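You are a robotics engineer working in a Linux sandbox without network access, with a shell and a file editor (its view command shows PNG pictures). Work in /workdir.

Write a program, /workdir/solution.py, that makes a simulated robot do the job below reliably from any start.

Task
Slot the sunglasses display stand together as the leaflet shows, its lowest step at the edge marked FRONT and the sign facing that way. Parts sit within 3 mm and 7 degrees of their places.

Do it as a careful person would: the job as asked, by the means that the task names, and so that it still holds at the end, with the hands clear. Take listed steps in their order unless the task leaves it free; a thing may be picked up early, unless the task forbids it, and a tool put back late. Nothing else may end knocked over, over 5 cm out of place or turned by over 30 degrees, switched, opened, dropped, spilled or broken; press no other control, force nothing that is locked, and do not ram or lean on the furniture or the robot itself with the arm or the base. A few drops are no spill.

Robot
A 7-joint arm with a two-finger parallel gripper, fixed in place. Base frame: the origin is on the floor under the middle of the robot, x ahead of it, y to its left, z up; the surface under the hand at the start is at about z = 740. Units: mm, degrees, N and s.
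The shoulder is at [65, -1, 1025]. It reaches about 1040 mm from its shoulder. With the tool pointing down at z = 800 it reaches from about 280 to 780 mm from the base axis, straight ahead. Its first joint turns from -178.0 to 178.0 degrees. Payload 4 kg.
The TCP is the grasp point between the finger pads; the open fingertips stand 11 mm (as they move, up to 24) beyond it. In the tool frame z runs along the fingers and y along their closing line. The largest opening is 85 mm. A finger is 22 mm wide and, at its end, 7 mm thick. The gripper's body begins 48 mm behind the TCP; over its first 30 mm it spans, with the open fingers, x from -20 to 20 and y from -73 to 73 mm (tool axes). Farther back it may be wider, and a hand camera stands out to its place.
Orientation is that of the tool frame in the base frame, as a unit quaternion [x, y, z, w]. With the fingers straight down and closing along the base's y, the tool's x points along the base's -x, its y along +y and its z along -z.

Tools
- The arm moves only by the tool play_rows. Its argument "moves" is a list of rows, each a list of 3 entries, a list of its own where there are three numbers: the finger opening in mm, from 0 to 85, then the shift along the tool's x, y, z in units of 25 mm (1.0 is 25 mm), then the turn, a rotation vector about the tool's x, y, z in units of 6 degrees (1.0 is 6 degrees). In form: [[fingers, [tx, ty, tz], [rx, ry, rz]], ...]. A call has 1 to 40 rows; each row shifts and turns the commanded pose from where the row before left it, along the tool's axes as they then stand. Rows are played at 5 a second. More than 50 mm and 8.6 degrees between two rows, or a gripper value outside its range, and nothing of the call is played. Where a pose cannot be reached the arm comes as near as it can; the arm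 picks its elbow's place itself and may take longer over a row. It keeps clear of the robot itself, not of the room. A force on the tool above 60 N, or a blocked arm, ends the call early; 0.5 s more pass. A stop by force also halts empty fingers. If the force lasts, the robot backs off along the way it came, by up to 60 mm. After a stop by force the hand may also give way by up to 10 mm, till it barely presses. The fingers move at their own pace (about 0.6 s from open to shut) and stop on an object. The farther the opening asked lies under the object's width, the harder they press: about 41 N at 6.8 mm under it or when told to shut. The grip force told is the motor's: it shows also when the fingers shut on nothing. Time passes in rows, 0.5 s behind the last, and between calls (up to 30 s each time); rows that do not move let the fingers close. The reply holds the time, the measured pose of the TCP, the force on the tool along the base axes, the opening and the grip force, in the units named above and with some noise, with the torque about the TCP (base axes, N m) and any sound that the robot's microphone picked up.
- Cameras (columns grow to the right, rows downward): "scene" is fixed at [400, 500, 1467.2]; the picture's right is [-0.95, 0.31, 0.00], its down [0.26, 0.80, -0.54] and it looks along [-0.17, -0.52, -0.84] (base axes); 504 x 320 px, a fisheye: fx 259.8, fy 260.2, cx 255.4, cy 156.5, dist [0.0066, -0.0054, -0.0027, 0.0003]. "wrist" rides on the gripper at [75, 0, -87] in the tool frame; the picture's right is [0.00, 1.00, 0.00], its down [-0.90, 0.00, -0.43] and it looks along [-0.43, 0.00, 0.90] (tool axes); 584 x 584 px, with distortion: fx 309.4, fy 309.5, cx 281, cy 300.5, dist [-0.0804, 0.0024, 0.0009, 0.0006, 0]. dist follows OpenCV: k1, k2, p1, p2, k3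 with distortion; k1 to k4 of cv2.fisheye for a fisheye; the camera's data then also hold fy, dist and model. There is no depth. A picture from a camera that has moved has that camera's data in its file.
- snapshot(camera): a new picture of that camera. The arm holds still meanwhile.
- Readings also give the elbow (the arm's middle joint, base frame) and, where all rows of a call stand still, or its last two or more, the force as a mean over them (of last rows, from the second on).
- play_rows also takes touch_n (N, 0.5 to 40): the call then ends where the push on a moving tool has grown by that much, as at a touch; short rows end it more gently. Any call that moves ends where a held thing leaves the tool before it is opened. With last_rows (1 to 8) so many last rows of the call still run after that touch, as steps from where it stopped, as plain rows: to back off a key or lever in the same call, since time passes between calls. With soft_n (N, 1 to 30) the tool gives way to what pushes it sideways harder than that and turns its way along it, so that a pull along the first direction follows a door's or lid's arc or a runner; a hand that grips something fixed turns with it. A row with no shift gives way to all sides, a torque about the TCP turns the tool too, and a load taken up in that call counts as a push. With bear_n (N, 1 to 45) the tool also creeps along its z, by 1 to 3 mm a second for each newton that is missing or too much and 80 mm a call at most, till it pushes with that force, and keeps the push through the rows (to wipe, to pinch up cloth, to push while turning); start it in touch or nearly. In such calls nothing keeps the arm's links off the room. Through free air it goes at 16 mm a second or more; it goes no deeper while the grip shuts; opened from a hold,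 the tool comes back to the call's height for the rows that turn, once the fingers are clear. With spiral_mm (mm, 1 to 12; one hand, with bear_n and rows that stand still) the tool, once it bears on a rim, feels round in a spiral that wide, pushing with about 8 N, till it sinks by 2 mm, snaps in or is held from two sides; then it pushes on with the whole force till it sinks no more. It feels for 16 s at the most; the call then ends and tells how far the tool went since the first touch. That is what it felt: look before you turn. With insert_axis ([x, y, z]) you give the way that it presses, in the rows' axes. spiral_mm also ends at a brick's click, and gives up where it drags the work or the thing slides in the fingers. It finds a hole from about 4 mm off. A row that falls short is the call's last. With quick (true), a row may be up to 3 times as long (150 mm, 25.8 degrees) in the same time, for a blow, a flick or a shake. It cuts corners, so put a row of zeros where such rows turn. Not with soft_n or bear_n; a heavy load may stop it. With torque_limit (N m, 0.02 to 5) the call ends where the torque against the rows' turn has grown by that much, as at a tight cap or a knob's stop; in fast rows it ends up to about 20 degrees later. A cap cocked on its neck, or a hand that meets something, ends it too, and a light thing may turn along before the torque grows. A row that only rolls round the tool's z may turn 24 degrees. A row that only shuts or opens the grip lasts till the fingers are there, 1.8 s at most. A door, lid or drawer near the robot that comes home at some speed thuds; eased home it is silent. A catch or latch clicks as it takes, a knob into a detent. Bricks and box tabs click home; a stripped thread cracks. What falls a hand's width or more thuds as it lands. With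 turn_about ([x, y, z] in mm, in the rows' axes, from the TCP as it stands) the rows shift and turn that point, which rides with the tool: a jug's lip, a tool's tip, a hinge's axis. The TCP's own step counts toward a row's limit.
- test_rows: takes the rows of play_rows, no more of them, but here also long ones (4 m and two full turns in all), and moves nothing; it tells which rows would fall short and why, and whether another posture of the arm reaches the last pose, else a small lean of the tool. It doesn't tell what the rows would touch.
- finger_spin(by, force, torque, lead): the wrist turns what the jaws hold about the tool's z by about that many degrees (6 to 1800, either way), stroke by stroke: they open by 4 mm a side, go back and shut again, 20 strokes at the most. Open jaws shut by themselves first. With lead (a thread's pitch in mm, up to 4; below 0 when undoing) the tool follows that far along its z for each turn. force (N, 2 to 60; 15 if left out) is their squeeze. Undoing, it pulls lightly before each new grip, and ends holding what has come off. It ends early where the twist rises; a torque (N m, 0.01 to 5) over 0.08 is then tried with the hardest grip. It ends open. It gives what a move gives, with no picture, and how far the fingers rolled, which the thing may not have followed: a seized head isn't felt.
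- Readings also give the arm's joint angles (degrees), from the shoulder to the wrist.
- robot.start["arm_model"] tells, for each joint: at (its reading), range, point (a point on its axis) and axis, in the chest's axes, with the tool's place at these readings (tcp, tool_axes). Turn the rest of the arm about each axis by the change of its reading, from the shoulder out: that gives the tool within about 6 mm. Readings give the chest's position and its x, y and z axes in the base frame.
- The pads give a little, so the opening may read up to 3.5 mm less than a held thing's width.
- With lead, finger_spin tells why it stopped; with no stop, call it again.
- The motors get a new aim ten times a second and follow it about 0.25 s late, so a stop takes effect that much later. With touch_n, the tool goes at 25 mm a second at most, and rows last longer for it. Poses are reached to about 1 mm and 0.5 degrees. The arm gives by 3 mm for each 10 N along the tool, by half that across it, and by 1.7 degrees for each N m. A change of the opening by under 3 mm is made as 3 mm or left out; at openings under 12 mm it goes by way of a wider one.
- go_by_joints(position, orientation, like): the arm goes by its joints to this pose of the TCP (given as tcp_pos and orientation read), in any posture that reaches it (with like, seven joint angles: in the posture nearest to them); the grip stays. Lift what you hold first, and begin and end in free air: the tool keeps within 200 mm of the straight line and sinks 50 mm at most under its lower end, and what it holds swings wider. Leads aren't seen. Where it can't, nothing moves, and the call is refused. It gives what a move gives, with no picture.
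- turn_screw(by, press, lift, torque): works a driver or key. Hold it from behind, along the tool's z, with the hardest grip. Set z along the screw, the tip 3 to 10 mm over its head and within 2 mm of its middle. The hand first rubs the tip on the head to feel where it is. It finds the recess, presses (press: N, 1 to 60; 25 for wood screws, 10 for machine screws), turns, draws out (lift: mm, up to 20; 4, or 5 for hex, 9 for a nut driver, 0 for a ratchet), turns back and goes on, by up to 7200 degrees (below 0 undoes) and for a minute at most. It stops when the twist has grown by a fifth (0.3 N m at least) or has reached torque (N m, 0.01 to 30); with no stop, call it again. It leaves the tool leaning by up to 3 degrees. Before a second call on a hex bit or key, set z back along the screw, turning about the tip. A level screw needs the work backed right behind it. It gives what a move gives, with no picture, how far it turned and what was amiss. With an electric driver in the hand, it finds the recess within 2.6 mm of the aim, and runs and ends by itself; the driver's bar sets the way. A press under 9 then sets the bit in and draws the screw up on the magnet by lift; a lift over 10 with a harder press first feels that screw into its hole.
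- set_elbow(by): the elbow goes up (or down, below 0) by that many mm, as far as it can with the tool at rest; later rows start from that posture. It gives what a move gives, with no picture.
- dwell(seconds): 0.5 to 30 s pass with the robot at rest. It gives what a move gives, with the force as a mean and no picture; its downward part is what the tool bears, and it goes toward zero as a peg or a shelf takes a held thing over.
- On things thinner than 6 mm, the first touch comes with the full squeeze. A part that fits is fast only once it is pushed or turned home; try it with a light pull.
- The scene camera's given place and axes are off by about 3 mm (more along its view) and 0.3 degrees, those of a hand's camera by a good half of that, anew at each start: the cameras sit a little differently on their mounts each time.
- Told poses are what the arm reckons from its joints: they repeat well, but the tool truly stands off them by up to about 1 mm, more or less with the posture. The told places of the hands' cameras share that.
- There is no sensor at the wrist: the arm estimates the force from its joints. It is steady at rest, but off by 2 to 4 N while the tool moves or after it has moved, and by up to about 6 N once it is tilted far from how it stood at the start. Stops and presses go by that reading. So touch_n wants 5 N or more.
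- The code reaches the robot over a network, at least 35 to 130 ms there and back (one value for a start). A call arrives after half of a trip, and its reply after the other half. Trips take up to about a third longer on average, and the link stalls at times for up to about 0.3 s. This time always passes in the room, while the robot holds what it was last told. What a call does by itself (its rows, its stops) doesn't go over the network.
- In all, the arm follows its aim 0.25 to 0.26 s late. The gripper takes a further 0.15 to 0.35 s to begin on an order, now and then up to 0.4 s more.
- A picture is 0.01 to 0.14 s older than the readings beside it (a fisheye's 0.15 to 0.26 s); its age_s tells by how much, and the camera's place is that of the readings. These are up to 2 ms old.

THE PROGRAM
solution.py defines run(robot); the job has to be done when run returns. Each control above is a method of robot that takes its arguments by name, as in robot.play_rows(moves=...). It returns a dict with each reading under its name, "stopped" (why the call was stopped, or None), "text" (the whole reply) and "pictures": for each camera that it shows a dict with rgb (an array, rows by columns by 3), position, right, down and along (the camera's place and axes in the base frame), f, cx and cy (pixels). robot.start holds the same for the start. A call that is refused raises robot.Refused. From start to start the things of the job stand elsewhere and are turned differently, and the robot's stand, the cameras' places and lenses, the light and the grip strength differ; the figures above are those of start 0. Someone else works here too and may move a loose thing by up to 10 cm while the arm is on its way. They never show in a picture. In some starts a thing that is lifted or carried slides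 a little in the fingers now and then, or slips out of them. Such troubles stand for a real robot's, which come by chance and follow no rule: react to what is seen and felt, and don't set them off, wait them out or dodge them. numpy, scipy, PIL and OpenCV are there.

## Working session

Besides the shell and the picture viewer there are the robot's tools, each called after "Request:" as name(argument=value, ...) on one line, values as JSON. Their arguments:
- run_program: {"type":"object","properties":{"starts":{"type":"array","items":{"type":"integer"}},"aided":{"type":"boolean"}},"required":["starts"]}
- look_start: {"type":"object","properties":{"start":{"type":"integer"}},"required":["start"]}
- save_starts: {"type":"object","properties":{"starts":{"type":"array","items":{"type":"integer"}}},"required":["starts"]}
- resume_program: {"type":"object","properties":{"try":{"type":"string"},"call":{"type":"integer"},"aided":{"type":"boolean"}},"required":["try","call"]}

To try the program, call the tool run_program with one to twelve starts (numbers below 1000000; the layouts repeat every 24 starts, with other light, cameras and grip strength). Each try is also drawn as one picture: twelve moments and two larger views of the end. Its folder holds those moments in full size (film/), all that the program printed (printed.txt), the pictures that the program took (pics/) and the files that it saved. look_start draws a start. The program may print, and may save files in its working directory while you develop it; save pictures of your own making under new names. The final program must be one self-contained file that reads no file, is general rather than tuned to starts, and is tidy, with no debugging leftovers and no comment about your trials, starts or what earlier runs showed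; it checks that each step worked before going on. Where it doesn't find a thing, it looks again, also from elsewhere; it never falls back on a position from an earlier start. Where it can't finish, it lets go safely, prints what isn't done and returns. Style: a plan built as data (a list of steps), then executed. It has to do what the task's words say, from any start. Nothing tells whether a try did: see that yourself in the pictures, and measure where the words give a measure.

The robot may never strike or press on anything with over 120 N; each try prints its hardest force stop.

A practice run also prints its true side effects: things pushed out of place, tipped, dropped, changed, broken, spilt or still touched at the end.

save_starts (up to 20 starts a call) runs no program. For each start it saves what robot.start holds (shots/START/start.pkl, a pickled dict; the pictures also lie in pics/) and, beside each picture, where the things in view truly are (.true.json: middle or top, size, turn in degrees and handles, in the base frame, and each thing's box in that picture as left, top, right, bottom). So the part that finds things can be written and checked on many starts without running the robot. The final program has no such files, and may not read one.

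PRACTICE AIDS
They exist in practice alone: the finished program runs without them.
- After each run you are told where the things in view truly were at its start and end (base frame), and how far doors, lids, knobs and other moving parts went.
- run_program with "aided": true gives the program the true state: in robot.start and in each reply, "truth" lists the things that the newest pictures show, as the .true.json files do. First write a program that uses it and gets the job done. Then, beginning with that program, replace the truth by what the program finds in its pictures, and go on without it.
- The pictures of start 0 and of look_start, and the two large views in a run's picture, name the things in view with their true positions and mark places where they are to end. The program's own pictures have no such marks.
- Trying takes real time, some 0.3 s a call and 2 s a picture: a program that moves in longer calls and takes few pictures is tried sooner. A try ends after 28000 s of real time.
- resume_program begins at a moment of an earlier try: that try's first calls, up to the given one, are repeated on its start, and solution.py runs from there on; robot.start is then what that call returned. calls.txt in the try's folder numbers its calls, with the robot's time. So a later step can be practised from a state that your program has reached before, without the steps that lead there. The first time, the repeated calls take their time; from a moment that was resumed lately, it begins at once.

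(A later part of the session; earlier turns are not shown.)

```bash
cd /workdir; ls; wc -l src/*.py dev/*.py; cat dev/mk.sh; cat dev/debug.py; cat dev/sum.py; ls runs
```

```text
dev
pics
runs
shots
solution.py
src
start0
    18 src/00_head.py
   171 src/10_geometry.py
   160 src/20_kit.py
   187 src/30_vision.py
   156 src/35_finding.py
   141 src/40_arm.py
    67 src/45_plan.py
   255 src/50_scene.py
   258 src/60_survey.py
   224 src/70_job.py
     1 dev/armmodel.py
    70 dev/debug.py
    88 dev/exp1.py
    40 dev/exp2.py
    36 dev/explib.py
    12 dev/leaf.py
   104 dev/lib.py
    14 dev/m.py
    18 dev/mont.py
    27 dev/plantest.py
    21 dev/rect.py
     4 dev/s.py
     9 dev/sum.py
    15 dev/t.py
  2096 total
#!/bin/bash
cd /workdir
python3 - "$@" <<'P'
import glob,sys
s='\n\n\n'.join(open(f).read().strip('\n') for f in sorted(glob.glob('src/*.py')))+'\n'
if 'final' not in sys.argv: s+=open('dev/debug.py').read()
open('solution.py','w').write(s); compile(s,'solution.py','exec'); print(len(s.split('\n')),'lines')
P


# ================= development wrapper (not part of the final program)
import pickle, sys, time, traceback
np.set_printoptions(precision=2,suppress=True,linewidth=200)
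_LOG=[]; _SHOTS=[]; _B=[None]
_NAMES={id(v):k for k,v in list(globals().items()) if isinstance(v,Shape)}
def _who(d=2,n=3):
    out=[]; f=sys._getframe(d)
    while f and len(out)<n:
        if not f.f_code.co_name.startswith(('_','<')): out.append(f.f_code.co_name)
        f=f.f_back
    return '<'.join(out)
def _log(*a): _LOG.append(f"{_B[0].arm.reading['clock'] if _B[0] else 0:6.1f} "+' '.join(str(x) for x in a))
def _wrap(cls,name,after,before=None):
    old=getattr(cls,name)
    def _new(self,*a,**k):
        if before: before(self,*a,**k)
        t=time.process_time(); r=old(self,*a,**k); t=time.process_time()-t
        after(self,r,*a,**k)
        if t>3: _log('  slow',name,round(t,1))
        return r
    setattr(cls,name,_new)
def _a_look(self,v):
    sc=_B[0].scene; v.index=len(_SHOTS)
    th=[(_NAMES[id(t.shape)],t.place,t.kind.name if t.kind else '',t in sc.loose) for t in [*sc.fixtures.values(),*sc.loose,*sc.built.values()]]
    _SHOTS.append(dict(tag=_who(),rgb=v.rgb.astype('u1'),camera=v.camera,tool=v.tool,opening=v.opening,things=th,load=(_NAMES[id(sc.load.shape)],sc.load.hold) if sc.load else None,truth=_T[0]))
    _log(f'look#{v.index}',_who())
_T=[None]
_wrap(Arm,'look',_a_look)
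def _a_play(self,r,poses,**o):
    rd=self.reading
    if r or o or _who(2,4).count('lower') or rd.get('sound') or 'sound' in rd['text']:
        _log('  play',_who(2,3),len(poses),(r or '')[:70],'z %.1f'%self.tool[2,3],'aim %.1f'%poses[-1][2,3],'F',rd['force'],'w',self.opening,rd['finger_force'],[l for l in rd['text'].split('\n') if 'sound' in l or 'heard' in l])
_wrap(Arm,'play',_a_play)
_wrap(Arm,'grip',lambda s,r,o:_log('  grip',o,'->',s.opening,s.reading['finger_force']))
def _a_move(s,r,*a,**k):
    if abs(s.reading['joint angles'][2])>45: _log('  q3',s.reading['joint angles'][2],s.elbow,_who())
_wrap(Arm,'move',_a_move)
_wrap(Arm,'follow',lambda s,r,p:_log('  went',len(p),s.tool[:3,3].round(),'q',np.round(s.reading['joint angles']),'w',s.opening))
_wrap(Surveyor,'measure',lambda s,m,things,views,*a,**k:_log('  fit',_who(2,1),_NAMES[id(things[0].shape)],len(things),m.values,round(m.points),round(m.share,2),'ok' if m.good else 'BAD'))
_wrap(Surveyor,'calibrate',lambda s,r:_log('  calib',s.arm.correction[:3,3],turn_of(s.arm.correction),s.scene.base.place[:3,3],round(yaw_of(s.scene.base.place[:,0]),1)))
_wrap(Surveyor,'survey',lambda s,r:_log('  survey',[(n,t.place[:2,3].round().tolist(),round(yaw_of(t.place[:,0]))) for n,t in s.scene.fixtures.items()][2:],[(t.kind.name,t.middle.round().tolist()) for t in s.scene.loose],s.scene.table_extent.round().ravel()))
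_wrap(Surveyor,'settle',lambda s,r,rest,b:_log('  settle',rest.kind.name,r,rest.middle.round(1),'up',rest.place[2,:3]))
_wrap(Scene,'path',lambda *a,**k:None); _wrap(Scene,'regrasp',lambda *a,**k:None); _wrap(Scene,'insertion',lambda *a,**k:None)
_wrap(Builder,'take',lambda s,r,*a:_log('  took',r),lambda s,part,g,t:_log('take',part.kind.name,'lean',lean_of(part.place@g.hand),'>',lean_of(t@g.hand),'w',g.width,g.opening,'tcp in part',g.hand[:3,3],'to',t[:3,3].round()))
_H=[None]
def _a_hold(s,r,part,v):
    e=part.hold@inverse(_H[0]); c=pose(10*Z); e=inverse(c)@e@c; _log('  hold',e[:3,3],turn_of(e))
_wrap(Builder,'measure_hold',_a_hold,lambda s,part,v:_H.__setitem__(0,part.hold))
_fit=fit
def fit(*a,**k):
    r=_fit(*a,**k)
    if 'measure_hold' in _who(1,2): _log('  fit hold',r[1].values,round(r[1].points),round(r[1].share,2))
    return r
_wrap(Builder,'lower',lambda s,r,home:_log('  lower',r,'above home %.1f'%(s.arm.tool[2,3]-home[2,3])))
_wrap(Builder,'carry_out',lambda s,r,step:_log('DONE' if r else 'FAILED',step.name))
_wrap(Builder,'__init__',lambda s,r,robot:_B.__setitem__(0,s))
_ti=Trouble.__init__
def _tinit(self,*a): _ti(self,*a); _log('TROUBLE',_who(2,4),*a)
Trouble.__init__=_tinit
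_run=run
def run(robot):
    snap=robot.snapshot
    def _snap(**k):
        r=snap(**k); _T[0]=r.get('truth'); return r
    robot.snapshot=_snap
    try: _run(robot)
    finally:
        open('log.txt','w').write('\n'.join(_LOG)+'\n'); pickle.dump(_SHOTS,open('shots.pkl','wb'))
import sys,glob,re,pickle
for d in sorted(glob.glob('/workdir/runs/'+sys.argv[1]+'*')):
    try: L=open(d+'/log.txt').read().split('\n')
    except Exception: print(d,'no log'); continue
    done=sum('DONE' in l for l in L)
    low=[l.split()[-1] for l in L if ' lower ' in l and 'above' in l]
    print(d.split('/')[-1],'done',done,'t',L[-2].split()[0],'looks',sum('look#' in l for l in L),'takes',sum(' took ' in l for l in L),'lower',' '.join(low))
    for l in L:
        if 'TROUBLE' in l or 'FAILED' in l: print('    ',re.sub(r'\s+',' ',l)[:150])
002_start1
004_start22
005_start2
006_start22
007_start22
008_start22
008_start46
009_start22
010_start22
011_start22
012_start22
013_start0
013_start12
013_start14
013_start5
013_start7
013_start8
```

```bash
cd /workdir; cat src/00_head.py src/10_geometry.py src/20_kit.py
```

```text
"""Slots the sunglasses display stand together."""

import collections
import functools
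import itertools

import cv2
import numpy as np
from scipy.ndimage import gaussian_filter1d, grey_dilation
from scipy.sparse.csgraph import dijkstra
from scipy.spatial import ConvexHull
from scipy.spatial.transform import Rotation


class Trouble(Exception):
    """A step did not work out; it may be tried again."""


# ---------------------------------------------------------------- poses

X, Y, Z = np.eye(3)


def pose(shift=(0, 0, 0), turn=(0, 0, 0)):
    """A 4 x 4 pose from a shift (mm) and a rotation vector (degrees)."""
    out = np.eye(4)
    out[:3, :3] = cv2.Rodrigues(np.radians(np.array(turn, float)))[0]
    out[:3, 3] = shift
    return out


def flat(x, y, z, yaw=0.0):
    return pose((x, y, z), (0, 0, yaw))


def pose_of(axes, origin):
    out = np.eye(4)
    out[:3, :3] = axes
    out[:3, 3] = origin
    return out


def inverse(frame):
    return pose_of(frame[:3, :3].T, -frame[:3, :3].T @ frame[:3, 3])


def apply(frame, points):
    return np.asarray(points, float) @ frame[:3, :3].T + frame[:3, 3]


def turn_of(frame):
    return Rotation.from_matrix(frame[:3, :3]).as_rotvec(degrees=True)


def yaw_of(vector):
    return float(np.degrees(np.arctan2(vector[1], vector[0])))


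def heading(yaw):
    return np.array([np.cos(np.radians(yaw)), np.sin(np.radians(yaw)), 0.0])


def wrap(angle):
    return (angle + 180.0) % 360.0 - 180.0


def unit(vector):
    return np.asarray(vector, float) / np.linalg.norm(vector)


def shifted(frame, shift):
    """The frame moved along the robot's base axes."""
    return pose_of(frame[:3, :3], frame[:3, 3] + shift)


def gap(one, other):
    """Distance (mm) and angle (degrees) between two poses."""
    step = inverse(one) @ other
    return np.linalg.norm(step[:3, 3]), np.linalg.norm(turn_of(step))


def between(one, other, share):
    turn = turn_of(inverse(one) @ other) * share
    return shifted(one @ pose(turn=turn), (other[:3, 3] - one[:3, 3]) * share)


def hand_pose(position, yaw, lean=0.0):
    """Fingers down, camera toward yaw; lean swings the fingertips toward the camera's side."""
    return flat(*position, yaw) @ pose(turn=(180, 0, 0)) @ pose(turn=(0, lean, 0))


# ---------------------------------------------------------------- shapes

def box(xs, ys, zs):
    """A convex solid as its corners."""
    return np.array(list(itertools.product(xs, ys, zs)), float)


def prism(outline, half):
    """A convex solid from an outline in x and z, half thick to either side."""
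    return np.array([(x, y, z) for x, z in outline for y in (-half, half)], float)


def mirrored(outline):
    return list(outline) + [(-x, z) for x, z in reversed(outline)]


def ring(points):
    return list(zip(points, list(points[1:]) + [points[0]]))


def arc(centre, radius, first, last, steps=4):
    angles = np.radians(np.linspace(first, last, steps + 1))
    return [(centre[0] + radius * np.cos(a), centre[1] + radius * np.sin(a)) for a in angles]


def plate_edges(outline, half, across=()):
    """The edges round both faces of a plate, and those across it at the given corners."""
    rims = [ring([(x, y, z) for x, z in outline]) for y in (-half, half)]
    return rims[0] + rims[1] + [((x, -half, z), (x, half, z)) for x, z in across]


class Shape:
    """A rigid thing: points along the edges that a camera sees, and convex solids."""

    def __init__(self, edges, solids, spacing=3.0):
        points, tangents = [np.zeros((0, 3))], [np.zeros((0, 3))]
        for first, last in np.array(edges, float).reshape(-1, 2, 3):
            length = np.linalg.norm(last - first)
            if length > 3.5:
                count = max(int(length / spacing), 4 if length > 5.5 else 1)
                along = 1.3 + (length - 2.6) * (np.arange(count) + 0.5) / count
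                points.append(first + np.outer(along, unit(last - first)))
                tangents.append(np.tile(unit(last - first), (count, 1)))
        self.points, self.tangents = np.vstack(points), np.vstack(tangents)
        self.solids = solids
        faces = [np.unique(ConvexHull(s).equations.round(6), axis=0) for s in solids]
        most = max(len(f) for f in faces)
        self.faces = np.array([np.vstack([f] + [f[:1]] * (most - len(f))) for f in faces])
        self.corners = np.vstack(solids)
        self.low, self.high = self.corners.min(0), self.corners.max(0)
        self.middle = (self.low + self.high) / 2
        self.radius = np.linalg.norm(self.corners - self.middle, axis=1).max()

    def skin(self):
        """Points along the edges of the solids."""
        points = [self.corners]
        for solid, faces in zip(self.solids, self.faces):
            on = np.abs(solid @ faces[:, :3].T + faces[:, 3]) < 1e-2
            on = on[:, np.unique(faces, axis=0, return_index=True)[1]]
            for i, j in itertools.combinations(range(len(solid)), 2):
                if (on[i] & on[j]).sum() > 1:
                    length = np.linalg.norm(solid[i] - solid[j])
                    points.append(np.linspace(solid[i], solid[j], min(int(length / 5), 30) + 2)[1:-1])
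        return np.vstack(points)

    def nearness(self, points, limit):
        """The least distance of any of the points from the shape, up to the limit."""
        near = points[((points > self.low - limit) & (points < self.high + limit)).all(1)]
        return min(self.distance(near).min(), limit) if len(near) else limit

    def heights(self, points):
        return np.tensordot(points, self.faces[..., :3], (-1, -1)) + self.faces[..., 3]

    def distance(self, points):
        """How far points lie outside the shape, at least; below 0 inside."""
        return self.heights(points).max(-1).min(-1)

    def hides(self, points, eye, margin):
        """Which points are hidden from the eye by the shape, grown by the margin."""
        start, end = self.heights(points) - margin, self.heights(eye) - margin
        cut = start / np.where(np.abs(start - end) < 1e-9, 1e-9, start - end)
        enters = np.where(start > 0, np.where(end > 0, 2.0, cut), 0.0).max(-1)
        leaves = np.where((end > 0) & (start <= 0), cut, 1.0).min(-1)
        return (enters < leaves).any(-1)


def clearance(shape, place, others, limit, least=-np.inf):
    """The room between a shape and other things (shape, pose), exact between least and limit."""
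    for other, where in others:
        if limit < least:
            break
        relative = inverse(where) @ place
        middle = apply(relative, shape.middle)
        if np.linalg.norm(middle - middle.clip(other.low, other.high)) < shape.radius + limit:
            limit = other.nearness(apply(relative, shape.skin), limit)
            limit = shape.nearness(apply(inverse(relative), other.skin), limit)
    return limit
# ---------------------------------------------------------------- the kit
# Each part's frame has x along its length, y through its thickness, z up from its foot.

TABLE_Z = 740.0
HALF = 3.0
BASE_TOP = 18.0
BOARD_TOP = 12.0
SPAN = 70.0
TAB = 13.2
STEPS = ((-78, -56, 53.5), (-34, -12, 91.5), (10, 32, 129.5), (54, 66, 171.5))
NOTCH_HALF = 3.6
SIDE_NOTCH = 14.0
CROSS_NOTCH = 16.0
SEAT = 22.0
REST_SLOT = 12.0
SIDE_FOOT = 6.6
CROSS_FOOT = -29.1
RAIL_HOLDERS = (-20, 38, 96)
SIDE_HOLDERS = (5, 85)
SIGN_HOLDER = -80


def make_base():
    corners = ((93, 76), (-93, 76), (-93, -76), (93, -76))
    outline = [p for k, c in enumerate(corners) for p in arc(c, 12, 90 * k, 90 * k + 90)]
    edges = ring([(x, y, BASE_TOP) for x, y in outline])
    for x, y in itertools.product((-SPAN, SPAN), (-45, 45)):
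        edges += ring([(x + 3.6 * i, y + 18.7 * j, BASE_TOP)
                       for i, j in ((-1, -1), (1, -1), (1, 1), (-1, 1))])
    return Shape(edges, [box((-105, 105), (-88, 88), (0, BASE_TOP))], 4.0)


def make_side():
    outline, across, solids = [], [], []
    ends = [first for first, _, _ in STEPS[1:]] + [78]
    for (first, notch, top), last in zip(STEPS, ends):
        floor, left, right = top - SIDE_NOTCH, notch - NOTCH_HALF, notch + NOTCH_HALF
        outline += [(first, top), (left - 1, top), (left, top - 3), (left, floor),
                    (right, floor), (right, top - 3), (right + 1, top), (last, top)]
        across += [(first, top), (left - 1, top), (right + 1, top)]
        solids += [box((first, left), (-HALF, HALF), (TAB, top)),
                   box((right, min(last + 1, 78)), (-HALF, HALF), (TAB, top)),
                   box((first, 78), (-HALF, HALF), (TAB, floor))]
    foot = [(78, TAB), (63, TAB), (63, 3), (61, 0), (29, 0), (27, 3), (27, TAB)]
    solids += [box((x - 18, x + 18), (-HALF, HALF), (0, TAB + 1)) for x in (-45, 45)]
    edges = plate_edges(outline + mirrored(foot), HALF, across + [(78, STEPS[-1][2])])
    edges += plate_edges(arc((36, 61), 20, 0, 360, 18)[:-1], HALF)
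    return Shape(edges, solids)


def make_cross(height, radius, seat):
    """A rail or the sign: a plate with two notches from below, and a seat on top or none."""
    left, right = SPAN - NOTCH_HALF, SPAN + NOTCH_HALF
    half = [(left - 1, 0), (left, 3), (left, CROSS_NOTCH), (right, CROSS_NOTCH), (right, 3),
            (right + 1, 0)] + arc((92 - radius, radius), radius, -90, 0, 2)
    half += arc((92 - radius, height - radius), radius, 0, 90, 3)
    across = [(92 - 0.03 * radius, height - 0.8 * radius)]
    if seat:
        half += [(13, height), (12, height - 2), (12, SEAT)]
        across += [(13, height)]
    top = [(92, height - radius), (92 - radius, height)]
    solids = [box((-left, left), (-HALF, HALF), (0, SEAT if seat else height))]
    for way in (-1, 1):
        inner = 12 if seat else 0
        solids += [prism([(way * x, z) for x, z in piece], HALF) for piece in (
            [(inner, height), (inner, CROSS_NOTCH), (92, CROSS_NOTCH)] + top,
            [(right, 0), (92 - radius, 0), (92, radius), (92, CROSS_NOTCH + 1), (right, CROSS_NOTCH + 1)])]
    return Shape(plate_edges(mirrored(half), HALF, mirrored(across)), solids)


def make_rest():
    """A slotted block under a wedge that overhangs it a little; its two gables are flat."""
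    half = [(10.2, 0), (10.2, 17.5), (10.9, 19.2), (4, 38.7), (2.8, 39.8)]
    edges = plate_edges(mirrored(half), 9.75, mirrored([(10.8, 18.6), (3.5, 39.5)]))
    slot = mirrored([(9.75, 0), (3.9, 0), (3.4, 2), (3.4, REST_SLOT)])
    for x in (-10.2, 10.2):
        points = [(x, y, z) for y, z in slot]
        edges += list(zip(points, points[1:]))
    return Shape(edges, [prism(mirrored(half[:2] + [(10.2, 20)]), 9.75),
                         prism(mirrored([(10.3, 17.7)] + half[2:]), 9.75)], 2.0)


def make_board(holders):
    """A parts board with pairs of blocks (x, y, half length, height) that hold plates upright."""
    solids = [box((-125, 125), (-125, 125), (0, BOARD_TOP))]
    for (x, y, half, height), i, j in itertools.product(holders, (-1, 1), (-1, 1)):
        solids.append(box((i * x - half, i * x + half), (y + j * 3.6, y + j * 11.6),
                          (BOARD_TOP, BOARD_TOP + height)))
    rim = ring([(-125, -125, BOARD_TOP), (125, -125, BOARD_TOP),
                (125, 125, BOARD_TOP), (-125, 125, BOARD_TOP)])
    return Shape(rim, solids, 6.0)


def make_leaflet():
    """A folded sheet that stands like a tent; its frame lies in the middle of its front foot."""
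    front = ring([(-210, 0, 0), (210, 0, 0), (210, 96, 265), (-210, 96, 265)])
    tent = [(x, y, z) for x in (-210, 210) for y, z in ((0, 0), (96, 265), (193, 0))]
    return Shape(front, [np.array(tent, float)], 8.0)


def stance(shape, turn):
    """The pose in which a shape, so turned, rests on a level with its middle over the origin."""
    turned = pose(turn=turn)
    x, y, _ = apply(turned, shape.middle)
    return shifted(turned, (-x, -y, -apply(turned, shape.corners)[:, 2].min()))


LEAFLET = make_leaflet()
BASE = make_base()
SIDE = make_side()
RAIL = make_cross(30, 3, seat=True)
SIGN = make_cross(66, 5, seat=False)
REST = make_rest()
REST_STANCES = [stance(REST, turn) for turn in ((0, 0, 0), (90, 0, 0), (0, 90, 0), (0, 109, 0))]
RAIL_BOARD = make_board([(50, y, 7, 10) for y in RAIL_HOLDERS])
SIDE_BOARD = make_board([(50, SIGN_HOLDER, 7, 10)] + [(45, y, 12, 22) for y in SIDE_HOLDERS])


# ---------------------------------------------------------------- the hand

MOUNT = pose_of(Rotation.from_matrix([[0, -0.9027, -0.4302], [1, 0, 0], [0, -0.4302, 0.9027]])
                .as_matrix(), (74.7, 1.55, -88.3))
PAD_LENGTH = 37.5


def fingertip(opening):
    """How far the fingertips stand beyond the TCP."""
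    return min(np.sqrt(57.15 ** 2 - (opening / 2 - 4.9) ** 2) - 32.1, 24.0)


@functools.cache
def hand_shape(opening):
    """The fingers, their links and the palm, with the rims of the pads as edges."""
    inner, tip = opening / 2, fingertip(opening)
    edges, solids = [], [box((-20, 20), (-40, 40), (-80, -48))]
    for way in (-1, 1):
        def piece(half, outline):
            return np.array([(x, way * y, z) for x in (-half, half) for y, z in outline])

        root = tip - PAD_LENGTH
        solids += [
            piece(11, [(inner, tip), (inner + 7, tip), (inner + 7, root), (inner, root)]),
            piece(8, [(inner, tip - 3), (inner + 12, tip - 3), (inner + 16, root), (inner, root)]),
            piece(19.5, [(inner + 1, root - 2), (inner + 15, root), (19, -70), (5, -70)]),
            piece(14, [(inner + 4, root), (inner + 30, root - 6), (inner + 33, root - 14),
                       (62 + inner / 4, -78), (10, -78)])]
        edges += ring([(x, way * inner, z) for x, z in ((11, root), (11, tip), (-11, tip), (-11, root))])
    return Shape(edges, solids, 2.0)


@functools.cache
def hand_hull(opening):
    """The whole hand, with its camera and the wrist behind it."""
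    def drum(radius, zs):
        return np.array([(x, y, z) for x, y in arc((0, 0), radius, 0, 360, 10)[:-1] for z in zs])

    camera = apply(MOUNT, box((-26, 26), (-26, 26), (-34, 4)))
    extras = [drum(43, (-78, -150)), drum(50, (-150, -350)), camera,
              box((30, 85), (-26, 26), (-150, -105)), box((30, 90), (-52, 52), (-215, -150))]
    return Shape([], hand_shape(opening).solids + extras)
```

```bash
cd /workdir; cat src/30_vision.py src/35_finding.py
```

```text
# ---------------------------------------------------------------- pictures

class View:
    """A picture, its lens and the camera's pose."""

    def __init__(self, picture, tool=None, opening=None):
        self.rgb = np.asarray(picture["rgb"], np.float32)
        axes = np.column_stack([picture[k] for k in ("right", "down", "along")])
        self.told = pose_of(Rotation.from_matrix(axes).as_matrix(), picture["position"])
        self.camera = self.told
        self.focal = np.array([picture["f"], picture.get("fy", picture["f"])])
        self.centre = np.array([picture["cx"], picture["cy"]])
        self.dist = np.array(picture["dist"], float)
        self.fisheye = picture.get("model") == "fisheye"
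        self.tool, self.opening = tool, opening

    @property
    def eye(self):
        return self.camera[:3, 3]

    def lens(self, local):
        """Pixels of points given in the camera's frame."""
        x, y, z = np.moveaxis(local, -1, 0)
        if self.fisheye:
            radius = np.hypot(x, y) + 1e-9
            angle = np.arctan2(radius, z)
            gain = angle * np.polyval(np.r_[self.dist[::-1], 1], angle ** 2) / radius
            u, v, ahead = x * gain, y * gain, angle < 1.5
        else:
            k1, k2, p1, p2, k3 = self.dist
            x, y = x / np.maximum(z, 1e-3), y / np.maximum(z, 1e-3)
            r2 = x * x + y * y
            gain = 1 + r2 * (k1 + r2 * (k2 + r2 * k3))
            u = x * gain + 2 * p1 * x * y + p2 * (r2 + 2 * x * x)
            v = y * gain + 2 * p2 * x * y + p1 * (r2 + 2 * y * y)
            ahead = (z > 1) & (r2 < 3.2)
        return np.where(ahead[..., None], np.stack([u, v], -1) * self.focal + self.centre, -1e4)

    def project(self, points):
        return self.lens(apply(inverse(self.camera), points))

    def rays(self, pixels):
        """Unit directions, in base axes, through pixels of the wrist camera."""
        matrix = np.array([[self.focal[0], 0, self.centre[0]],
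                           [0, self.focal[1], self.centre[1]], [0, 0, 1]])
        plain = cv2.undistortPoints(np.asarray(pixels, float).reshape(-1, 1, 2), matrix, self.dist)
        local = np.c_[plain[:, 0], np.ones(len(plain))]
        return local / np.linalg.norm(local, axis=1, keepdims=True) @ self.camera[:3, :3].T

    def on_level(self, pixels, z):
        rays = self.rays(pixels)
        return self.eye + rays * ((z - self.eye[2]) / np.minimum(rays[:, 2], -1e-3))[:, None]

    def inside(self, pixels, border=3):
        size = np.array(self.rgb.shape[1::-1])
        return ((pixels > border) & (pixels < size - 1 - border)).all(-1)

    def sample(self, image, pixels, beyond=None):
        """Values of an image at pixels, which are an array of rows by columns by 2."""
        border = cv2.BORDER_REPLICATE if beyond is None else cv2.BORDER_CONSTANT
        return cv2.remap(image, pixels.astype(np.float32), None, cv2.INTER_LINEAR,
                         borderMode=border, borderValue=beyond or 0)

    def unhidden(self, points, others):
        """Which points lie in the picture, clear of the other things (shape, pose, margin)."""
        seen = self.inside(self.project(points))
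        for shape, place, margin in others:
            if seen.any():
                back = inverse(place)
                seen[seen] = ~shape.hides(apply(back, points[seen]), apply(back, self.eye), margin)
        return seen


# ---------------------------------------------------------------- fitting shapes to edges

PROFILE_STEP = 0.5
FAINTEST_EDGE = 3.5


class Trace:
    """The edges that a view shows near those of a shape at a supposed pose."""

    def __init__(self, view, shape, place, others, reach):
        seen = view.unhidden(apply(place, shape.points), [(shape, place, -0.15)] + others)
        self.view, self.points = view, shape.points[seen]
        if not seen.any():
            return
        self.pixels = view.project(apply(place, self.points))
        along = view.project(apply(place, self.points + 0.5 * shape.tangents[seen])) - self.pixels
        length = np.linalg.norm(along, axis=1, keepdims=True) + 1e-9
        along /= length
        self.normals = along[:, ::-1] * (1, -1)
        self.weights = np.minimum(length[:, 0] / 0.35, 1.0)
        self.offsets = np.arange(-reach, reach + 0.01, PROFILE_STEP)
        line = self.pixels[:, None] + self.offsets[:, None] * self.normals[:, None]
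        strips = [view.sample(view.rgb, line + k * along[:, None]) for k in (-1.5, 0.0, 1.5)]
        slope = gaussian_filter1d(sum(strips) / 3, 1.5, axis=1, order=1, mode="nearest")
        self.slope = np.linalg.norm(slope, axis=2) / PROFILE_STEP
        sideways = gaussian_filter1d(strips[2] - strips[0], 1.5, axis=1, mode="nearest") / 3
        left, mid, right = self.slope[:, :-2], self.slope[:, 1:-1], self.slope[:, 2:]
        peak = (mid > left) & (mid >= right) & (mid > FAINTEST_EDGE)
        peak &= np.linalg.norm(sideways, axis=2)[:, 1:-1] < 0.6 * mid + 1.0
        vertex = 0.5 * (left - right) / np.minimum(left - 2 * mid + right, -1e-6)
        self.peaks = np.where(peak, self.offsets[1:-1] + vertex * PROFILE_STEP, 1e3)
        self.strength = np.where(peak, mid / (mid + 8.0), 0.0)

    def moves(self, local):
        """How far each point moves across its edge with the shape at this pose to the camera."""
        return ((self.view.lens(apply(local, self.points)) - self.pixels) * self.normals).sum(1)

    def nearest(self, moves):
        index = np.abs(self.peaks - moves[:, None]).argmin(1)[:, None]
        found = np.take_along_axis(self.peaks, index, 1)[:, 0]
        return found - moves, np.take_along_axis(self.strength, index, 1)[:, 0] * self.weights

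    def scores(self, moves, blur):
        """For rows of moves, how well the points would lie on edges."""
        size = 2 * int(2.5 * blur / PROFILE_STEP) + 1
        bell = ((np.arange(size) - size // 2) * PROFILE_STEP / blur) ** 2 / 2
        table = np.exp(grey_dilation(np.log(self.strength + 1e-4), structure=-bell[None]))
        table = np.pad(table * self.weights[:, None], ((0, 0), (1, 1)))
        index = np.rint((moves - self.offsets[0]) / PROFILE_STEP).astype(int)
        return table[np.arange(len(table)), index.clip(0, table.shape[1] - 1)].sum(1)


class Match:
    """The outcome of a fit: its values, the edge points in view and the share that matched."""

    def __init__(self, values, points=0, share=0.0, spread=None):
        self.values, self.points, self.share, self.spread = values, points, share, spread
        self.good = False


def align(sights, model, doubt, search=True):
    """Finds the values that lay shapes on the edges in pictures.

    sights lists (view, shape, other things); model(values) gives each shape's pose to its
    camera; doubt is the standard deviation of each value about zero.
    """
    doubt = np.asarray(doubt, float)
    free = np.flatnonzero(doubt > 0)
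    values, random = np.zeros(len(doubt)), np.random.default_rng(0)

    def trace(reach):
        traces = [Trace(view, shape, view.camera @ local, others, reach)
                  for (view, shape, others), local in zip(sights, model(values))]
        used = [i for i, t in enumerate(traces) if len(t.points)]

        def moves(at):
            locals_ = model(at)
            return [traces[i].moves(locals_[i]) for i in used]

        nudged = [moves(values + 1e-3 * doubt * (np.arange(len(doubt)) == k)) for k in free]
        slopes = [np.column_stack(column) / 1e-3 for column in zip(*nudged)]
        return [traces[i] for i in used], slopes, moves

    for width in (1.0, 0.3) if search else ():
        traces, slopes, _ = trace(2)
        if not traces:
            return Match(values)
        sway = width * np.percentile(np.linalg.norm(np.vstack(slopes), axis=1), 80)
        traces, slopes, _ = trace(np.clip(np.ceil(3 * sway) + 4, 6, 70))
        best = np.zeros((1, len(free)))
        for scatter in (1.0, 0.45, 0.2, 0.1):
            tried = np.repeat(best, 1200 // len(best), axis=0)
            tried = np.vstack([best, tried + random.normal(0, width * scatter, tried.shape)])
            blur = max(0.9, 0.35 * sway * scatter)
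            score = sum(t.scores(tried @ s.T, blur) for t, s in zip(traces, slopes))
            score = score * (1 - 0.01 * ((tried + values[free] / doubt[free]) ** 2).sum(1))
            best = tried[np.argsort(-score)[:20]]
        values[free] += best[0] * doubt[free]

    for widths in ((2.0, 1.4, 1.0), (1.0, 0.7, 0.6, 0.6)):
        traces, slopes, moves = trace(6)
        if not traces:
            return Match(values)
        slope = np.vstack(slopes)
        for width in widths:
            miss, weight = np.hstack([t.nearest(m) for t, m in zip(traces, moves(values))])
            weight = weight * np.exp(-0.5 * (miss / (1.5 * width)) ** 2)
            known = slope.T @ (slope * weight[:, None]) + np.eye(len(free))
            step = np.linalg.solve(known, slope.T @ (weight * miss) - values[free] / doubt[free])
            values[free] += step * doubt[free]
    spread = np.zeros(len(doubt))
    spread[free] = np.sqrt(np.diag(np.linalg.inv(known))) * doubt[free]
    counts = np.hstack([t.weights for t in traces])
    return Match(values, counts.sum(), counts[np.abs(miss) < 1.2].sum() / counts.sum(), spread)
# ---------------------------------------------------------------- finding things by colour

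# Ranges of log(red / green), log(green / blue) and log(green), each against the table's colour.
COLOURS = {
    "table": ((-0.13, 0.05), (-0.08, 0.12), (-0.9, 0.3)),
    "brown": ((0.2, 0.62), (-0.1, 0.25), (-1.4, -0.12)),
    "wood": ((0.1, 0.45), (0.09, 0.4), (-0.3, 2)),
    "white": ((0.03, 0.2), (-0.2, 0.06), (0.08, 2)),
    "teal": ((-2, -0.17), (-0.22, 0.3), (-3, -0.15)),
    "black": ((-0.1, 0.3), (-0.3, 0.2), (-4, -0.75)),
    "red": ((0.66, 4), (-0.4, 0.7), (-2.0, 0.3)),
    "yellow": ((0.0, 0.62), (0.55, 5), (-1.0, 2)),
    "blue": ((-3, 0.05), (-3, -0.33), (-2, 0.4)),
}
CELL = 4.0


def level_points(z):
    x, y = np.meshgrid(np.arange(-400, 1100, CELL), np.arange(-900, 1100, CELL))
    return np.dstack([x, y, np.full(x.shape, z)])


class Palette:
    """Tells colours apart in any light, by comparing them with the green table."""

    def __init__(self, view):
        red, green, blue = view.rgb.reshape(-1, 3).T
        table = (green > 1.03 * red) & (green > 1.03 * blue) & (green > 60) & (red > 0.7 * green)
        self.table = np.median(view.rgb.reshape(-1, 3)[table], axis=0) if table.mean() > 0.03 else None

    @functools.lru_cache(16)
    def tones(self, view):
        light = np.log((cv2.GaussianBlur(view.rgb, (0, 0), 0.7) + 4) / (self.table + 4))
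        return cv2.merge([light[..., 0] - light[..., 1], light[..., 1] - light[..., 2], light[..., 1]])

    def mask(self, view, *colours):
        found = [cv2.inRange(self.tones(view), *np.array(COLOURS[c], float).T.copy()) for c in colours]
        return np.max(found, axis=0).astype(np.float32) / 255

    def share(self, view, points, *colours):
        """How many of the points show one of the colours."""
        return view.sample(self.mask(view, *colours), view.project(points)[None], 0).mean()

    def chart(self, views, colour, z):
        """Points of a level, and how much each shows the colour (1) or the bare table (-1)."""
        points = level_points(z)
        votes = np.array([view.sample(self.mask(view, colour) - self.mask(view, "table"),
                                      view.project(points), 0) for view in views])
        return points, (votes.sum(0) / np.maximum(np.abs(votes).sum(0), 1)).astype(np.float32)


def find_patches(palette, views, colour, z, inner, outer, yaws, count=1, area=None):
    """The best places for a rectangle of a colour within a rectangle of bare table.

    The rectangles are given as their ranges of x and y; area tells which points may be a place.
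    """
    points, chart = palette.chart(views, colour, z)
    half = int(np.hypot(*np.abs(outer).max(1)) / CELL) + 1
    cells = np.dstack(np.meshgrid(*[np.arange(-half, half + 1) * CELL] * 2))
    scores = []
    for yaw in yaws:
        local = cells @ flat(0, 0, 0, yaw)[:2, :2]
        core, whole = (((local > low) & (local < high)).all(-1)
                       for low, high in (np.transpose(inner), np.transpose(outer)))
        kernel = core / core.sum() - (whole & ~core) / (whole & ~core).sum()
        scores.append(cv2.filter2D(chart, -1, kernel, borderType=cv2.BORDER_CONSTANT))
    scores, places = np.array(scores) * (area(points) if area else 1), []
    for _ in range(count):
        turn, row, column = np.unravel_index(scores.argmax(), scores.shape)
        if scores[turn, row, column] > 0.85:
            places.append(flat(*points[row, column, :2], TABLE_Z, yaws[turn]))
        scores[:, np.linalg.norm(points - points[row, column], axis=2) < 250] = 0
    return places


def table_extent(palette, views, frame):
    """The lowest and highest x and y of the table that the views show, in the given frame."""
    points = level_points(TABLE_Z)
    chart = np.max([view.sample(palette.mask(view, "table"), view.project(points), 0) for view in views], 0)
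    bare = cv2.morphologyEx((chart > 0.5).astype(np.uint8), cv2.MORPH_OPEN, np.ones((7, 7)))
    _, labels, stats, _ = cv2.connectedComponentsWithStats(bare)
    large = 1 + np.flatnonzero(stats[1:, cv2.CC_STAT_AREA] > 0.1 * stats[1:, cv2.CC_STAT_AREA].max())
    local = apply(inverse(frame), points[np.isin(labels, large)])[:, :2]
    return np.percentile(local, (0.1, 99.9), axis=0)


class Blob:
    """A patch of one colour in a view, against which a convex outline can be tried."""

    def __init__(self, palette, view, pixels):
        self.view, self.area, self.centre = view, len(pixels), pixels.mean(0)
        self.point = view.on_level(self.centre, TABLE_Z + 18)[0]
        pad = int(np.sqrt(self.area)) + 8
        self.corner = np.maximum(pixels.min(0) - pad, 0)
        right, bottom = pixels.max(0) + pad
        ground = palette.mask(view, "table") + 0.5 * palette.mask(view, "wood")
        self.worth = -ground[self.corner[1]:bottom, self.corner[0]:right]
        self.worth[tuple((pixels - self.corner).T[::-1])] = 1.0

    def outline(self, corners):
        return cv2.convexHull(self.view.project(corners).astype(np.float32))[:, 0]

    def score(self, corners):
        """1 where the outline of these corners covers the blob and no background."""
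        inside = np.zeros(self.worth.shape, np.uint8)
        cv2.fillConvexPoly(inside, np.rint((self.outline(corners) - self.corner) * 16).astype(np.int32),
                           1, shift=4)
        return (self.worth[inside > 0].sum() - 0.15 * inside.sum()) / (0.85 * self.area)


def find_blob(palette, view, colour, size, allowed):
    """The patch of a colour that suits a thing of this size (square mm) at an allowed place."""
    mask = cv2.morphologyEx(palette.mask(view, colour).astype(np.uint8), cv2.MORPH_OPEN, np.ones((3, 3)))
    count, labels, stats, centres = cv2.connectedComponentsWithStats(cv2.dilate(mask, np.ones((5, 5))))
    for label in sorted(range(1, count), key=lambda k: -stats[k, cv2.CC_STAT_AREA])[:12]:
        point = view.on_level(centres[label], TABLE_Z + 18)[0]
        pixels = np.argwhere((labels == label) & (mask > 0))[:, ::-1]
        area = len(pixels) * (apply(inverse(view.camera), point)[2] / view.focal[0]) ** 2
        if 0.2 * size < area < 2.5 * size and allowed(point):
            return Blob(palette, view, pixels)
    return None


def silhouette_places(blobs, shape, stances, levels):
    """Places of a convex thing whose outline fits the blobs, as (score, pose), the best first."""
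    lead = max(blobs, key=lambda blob: blob.area)

    def score(place):
        corners = apply(place, shape.corners)
        return np.mean([blob.score(corners) for blob in blobs])

    def centred(stance, level, yaw):
        z = level + apply(stance, shape.corners)[:, 2].mean()
        target = lead.view.on_level(lead.centre, z)[0]
        place = flat(*target[:2], level, yaw) @ stance
        moments = cv2.moments(lead.outline(apply(place, shape.corners)))
        seen = np.array([moments["m10"], moments["m01"]]) / max(moments["m00"], 1e-6)
        return shifted(place, target - lead.view.on_level(seen, z)[0])

    def polished(place):
        best = score(place)
        for size in (4.0, 4.0, 2.0, 2.0, 1.0, 1.0):
            middle = pose(apply(place, shape.middle))
            for step in size * np.vstack([np.eye(3), -np.eye(3)]):
                tried = middle @ flat(step[0], step[1], 0, 2.5 * step[2]) @ inverse(middle) @ place
                if (value := score(tried)) > best:
                    best, place = value, tried
        return best, place

    found = []
    for stance, level in itertools.product(stances, levels):
        places = [centred(stance, level, yaw) for yaw in range(0, 360, 15)]
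        values = np.array([score(place) for place in places])
        peaks = np.flatnonzero((values >= np.roll(values, 1)) & (values >= np.roll(values, -1)))
        found += [polished(places[k]) for k in sorted(peaks, key=lambda k: -values[k])[:3]]
    return sorted(found, key=lambda item: -item[0])
```

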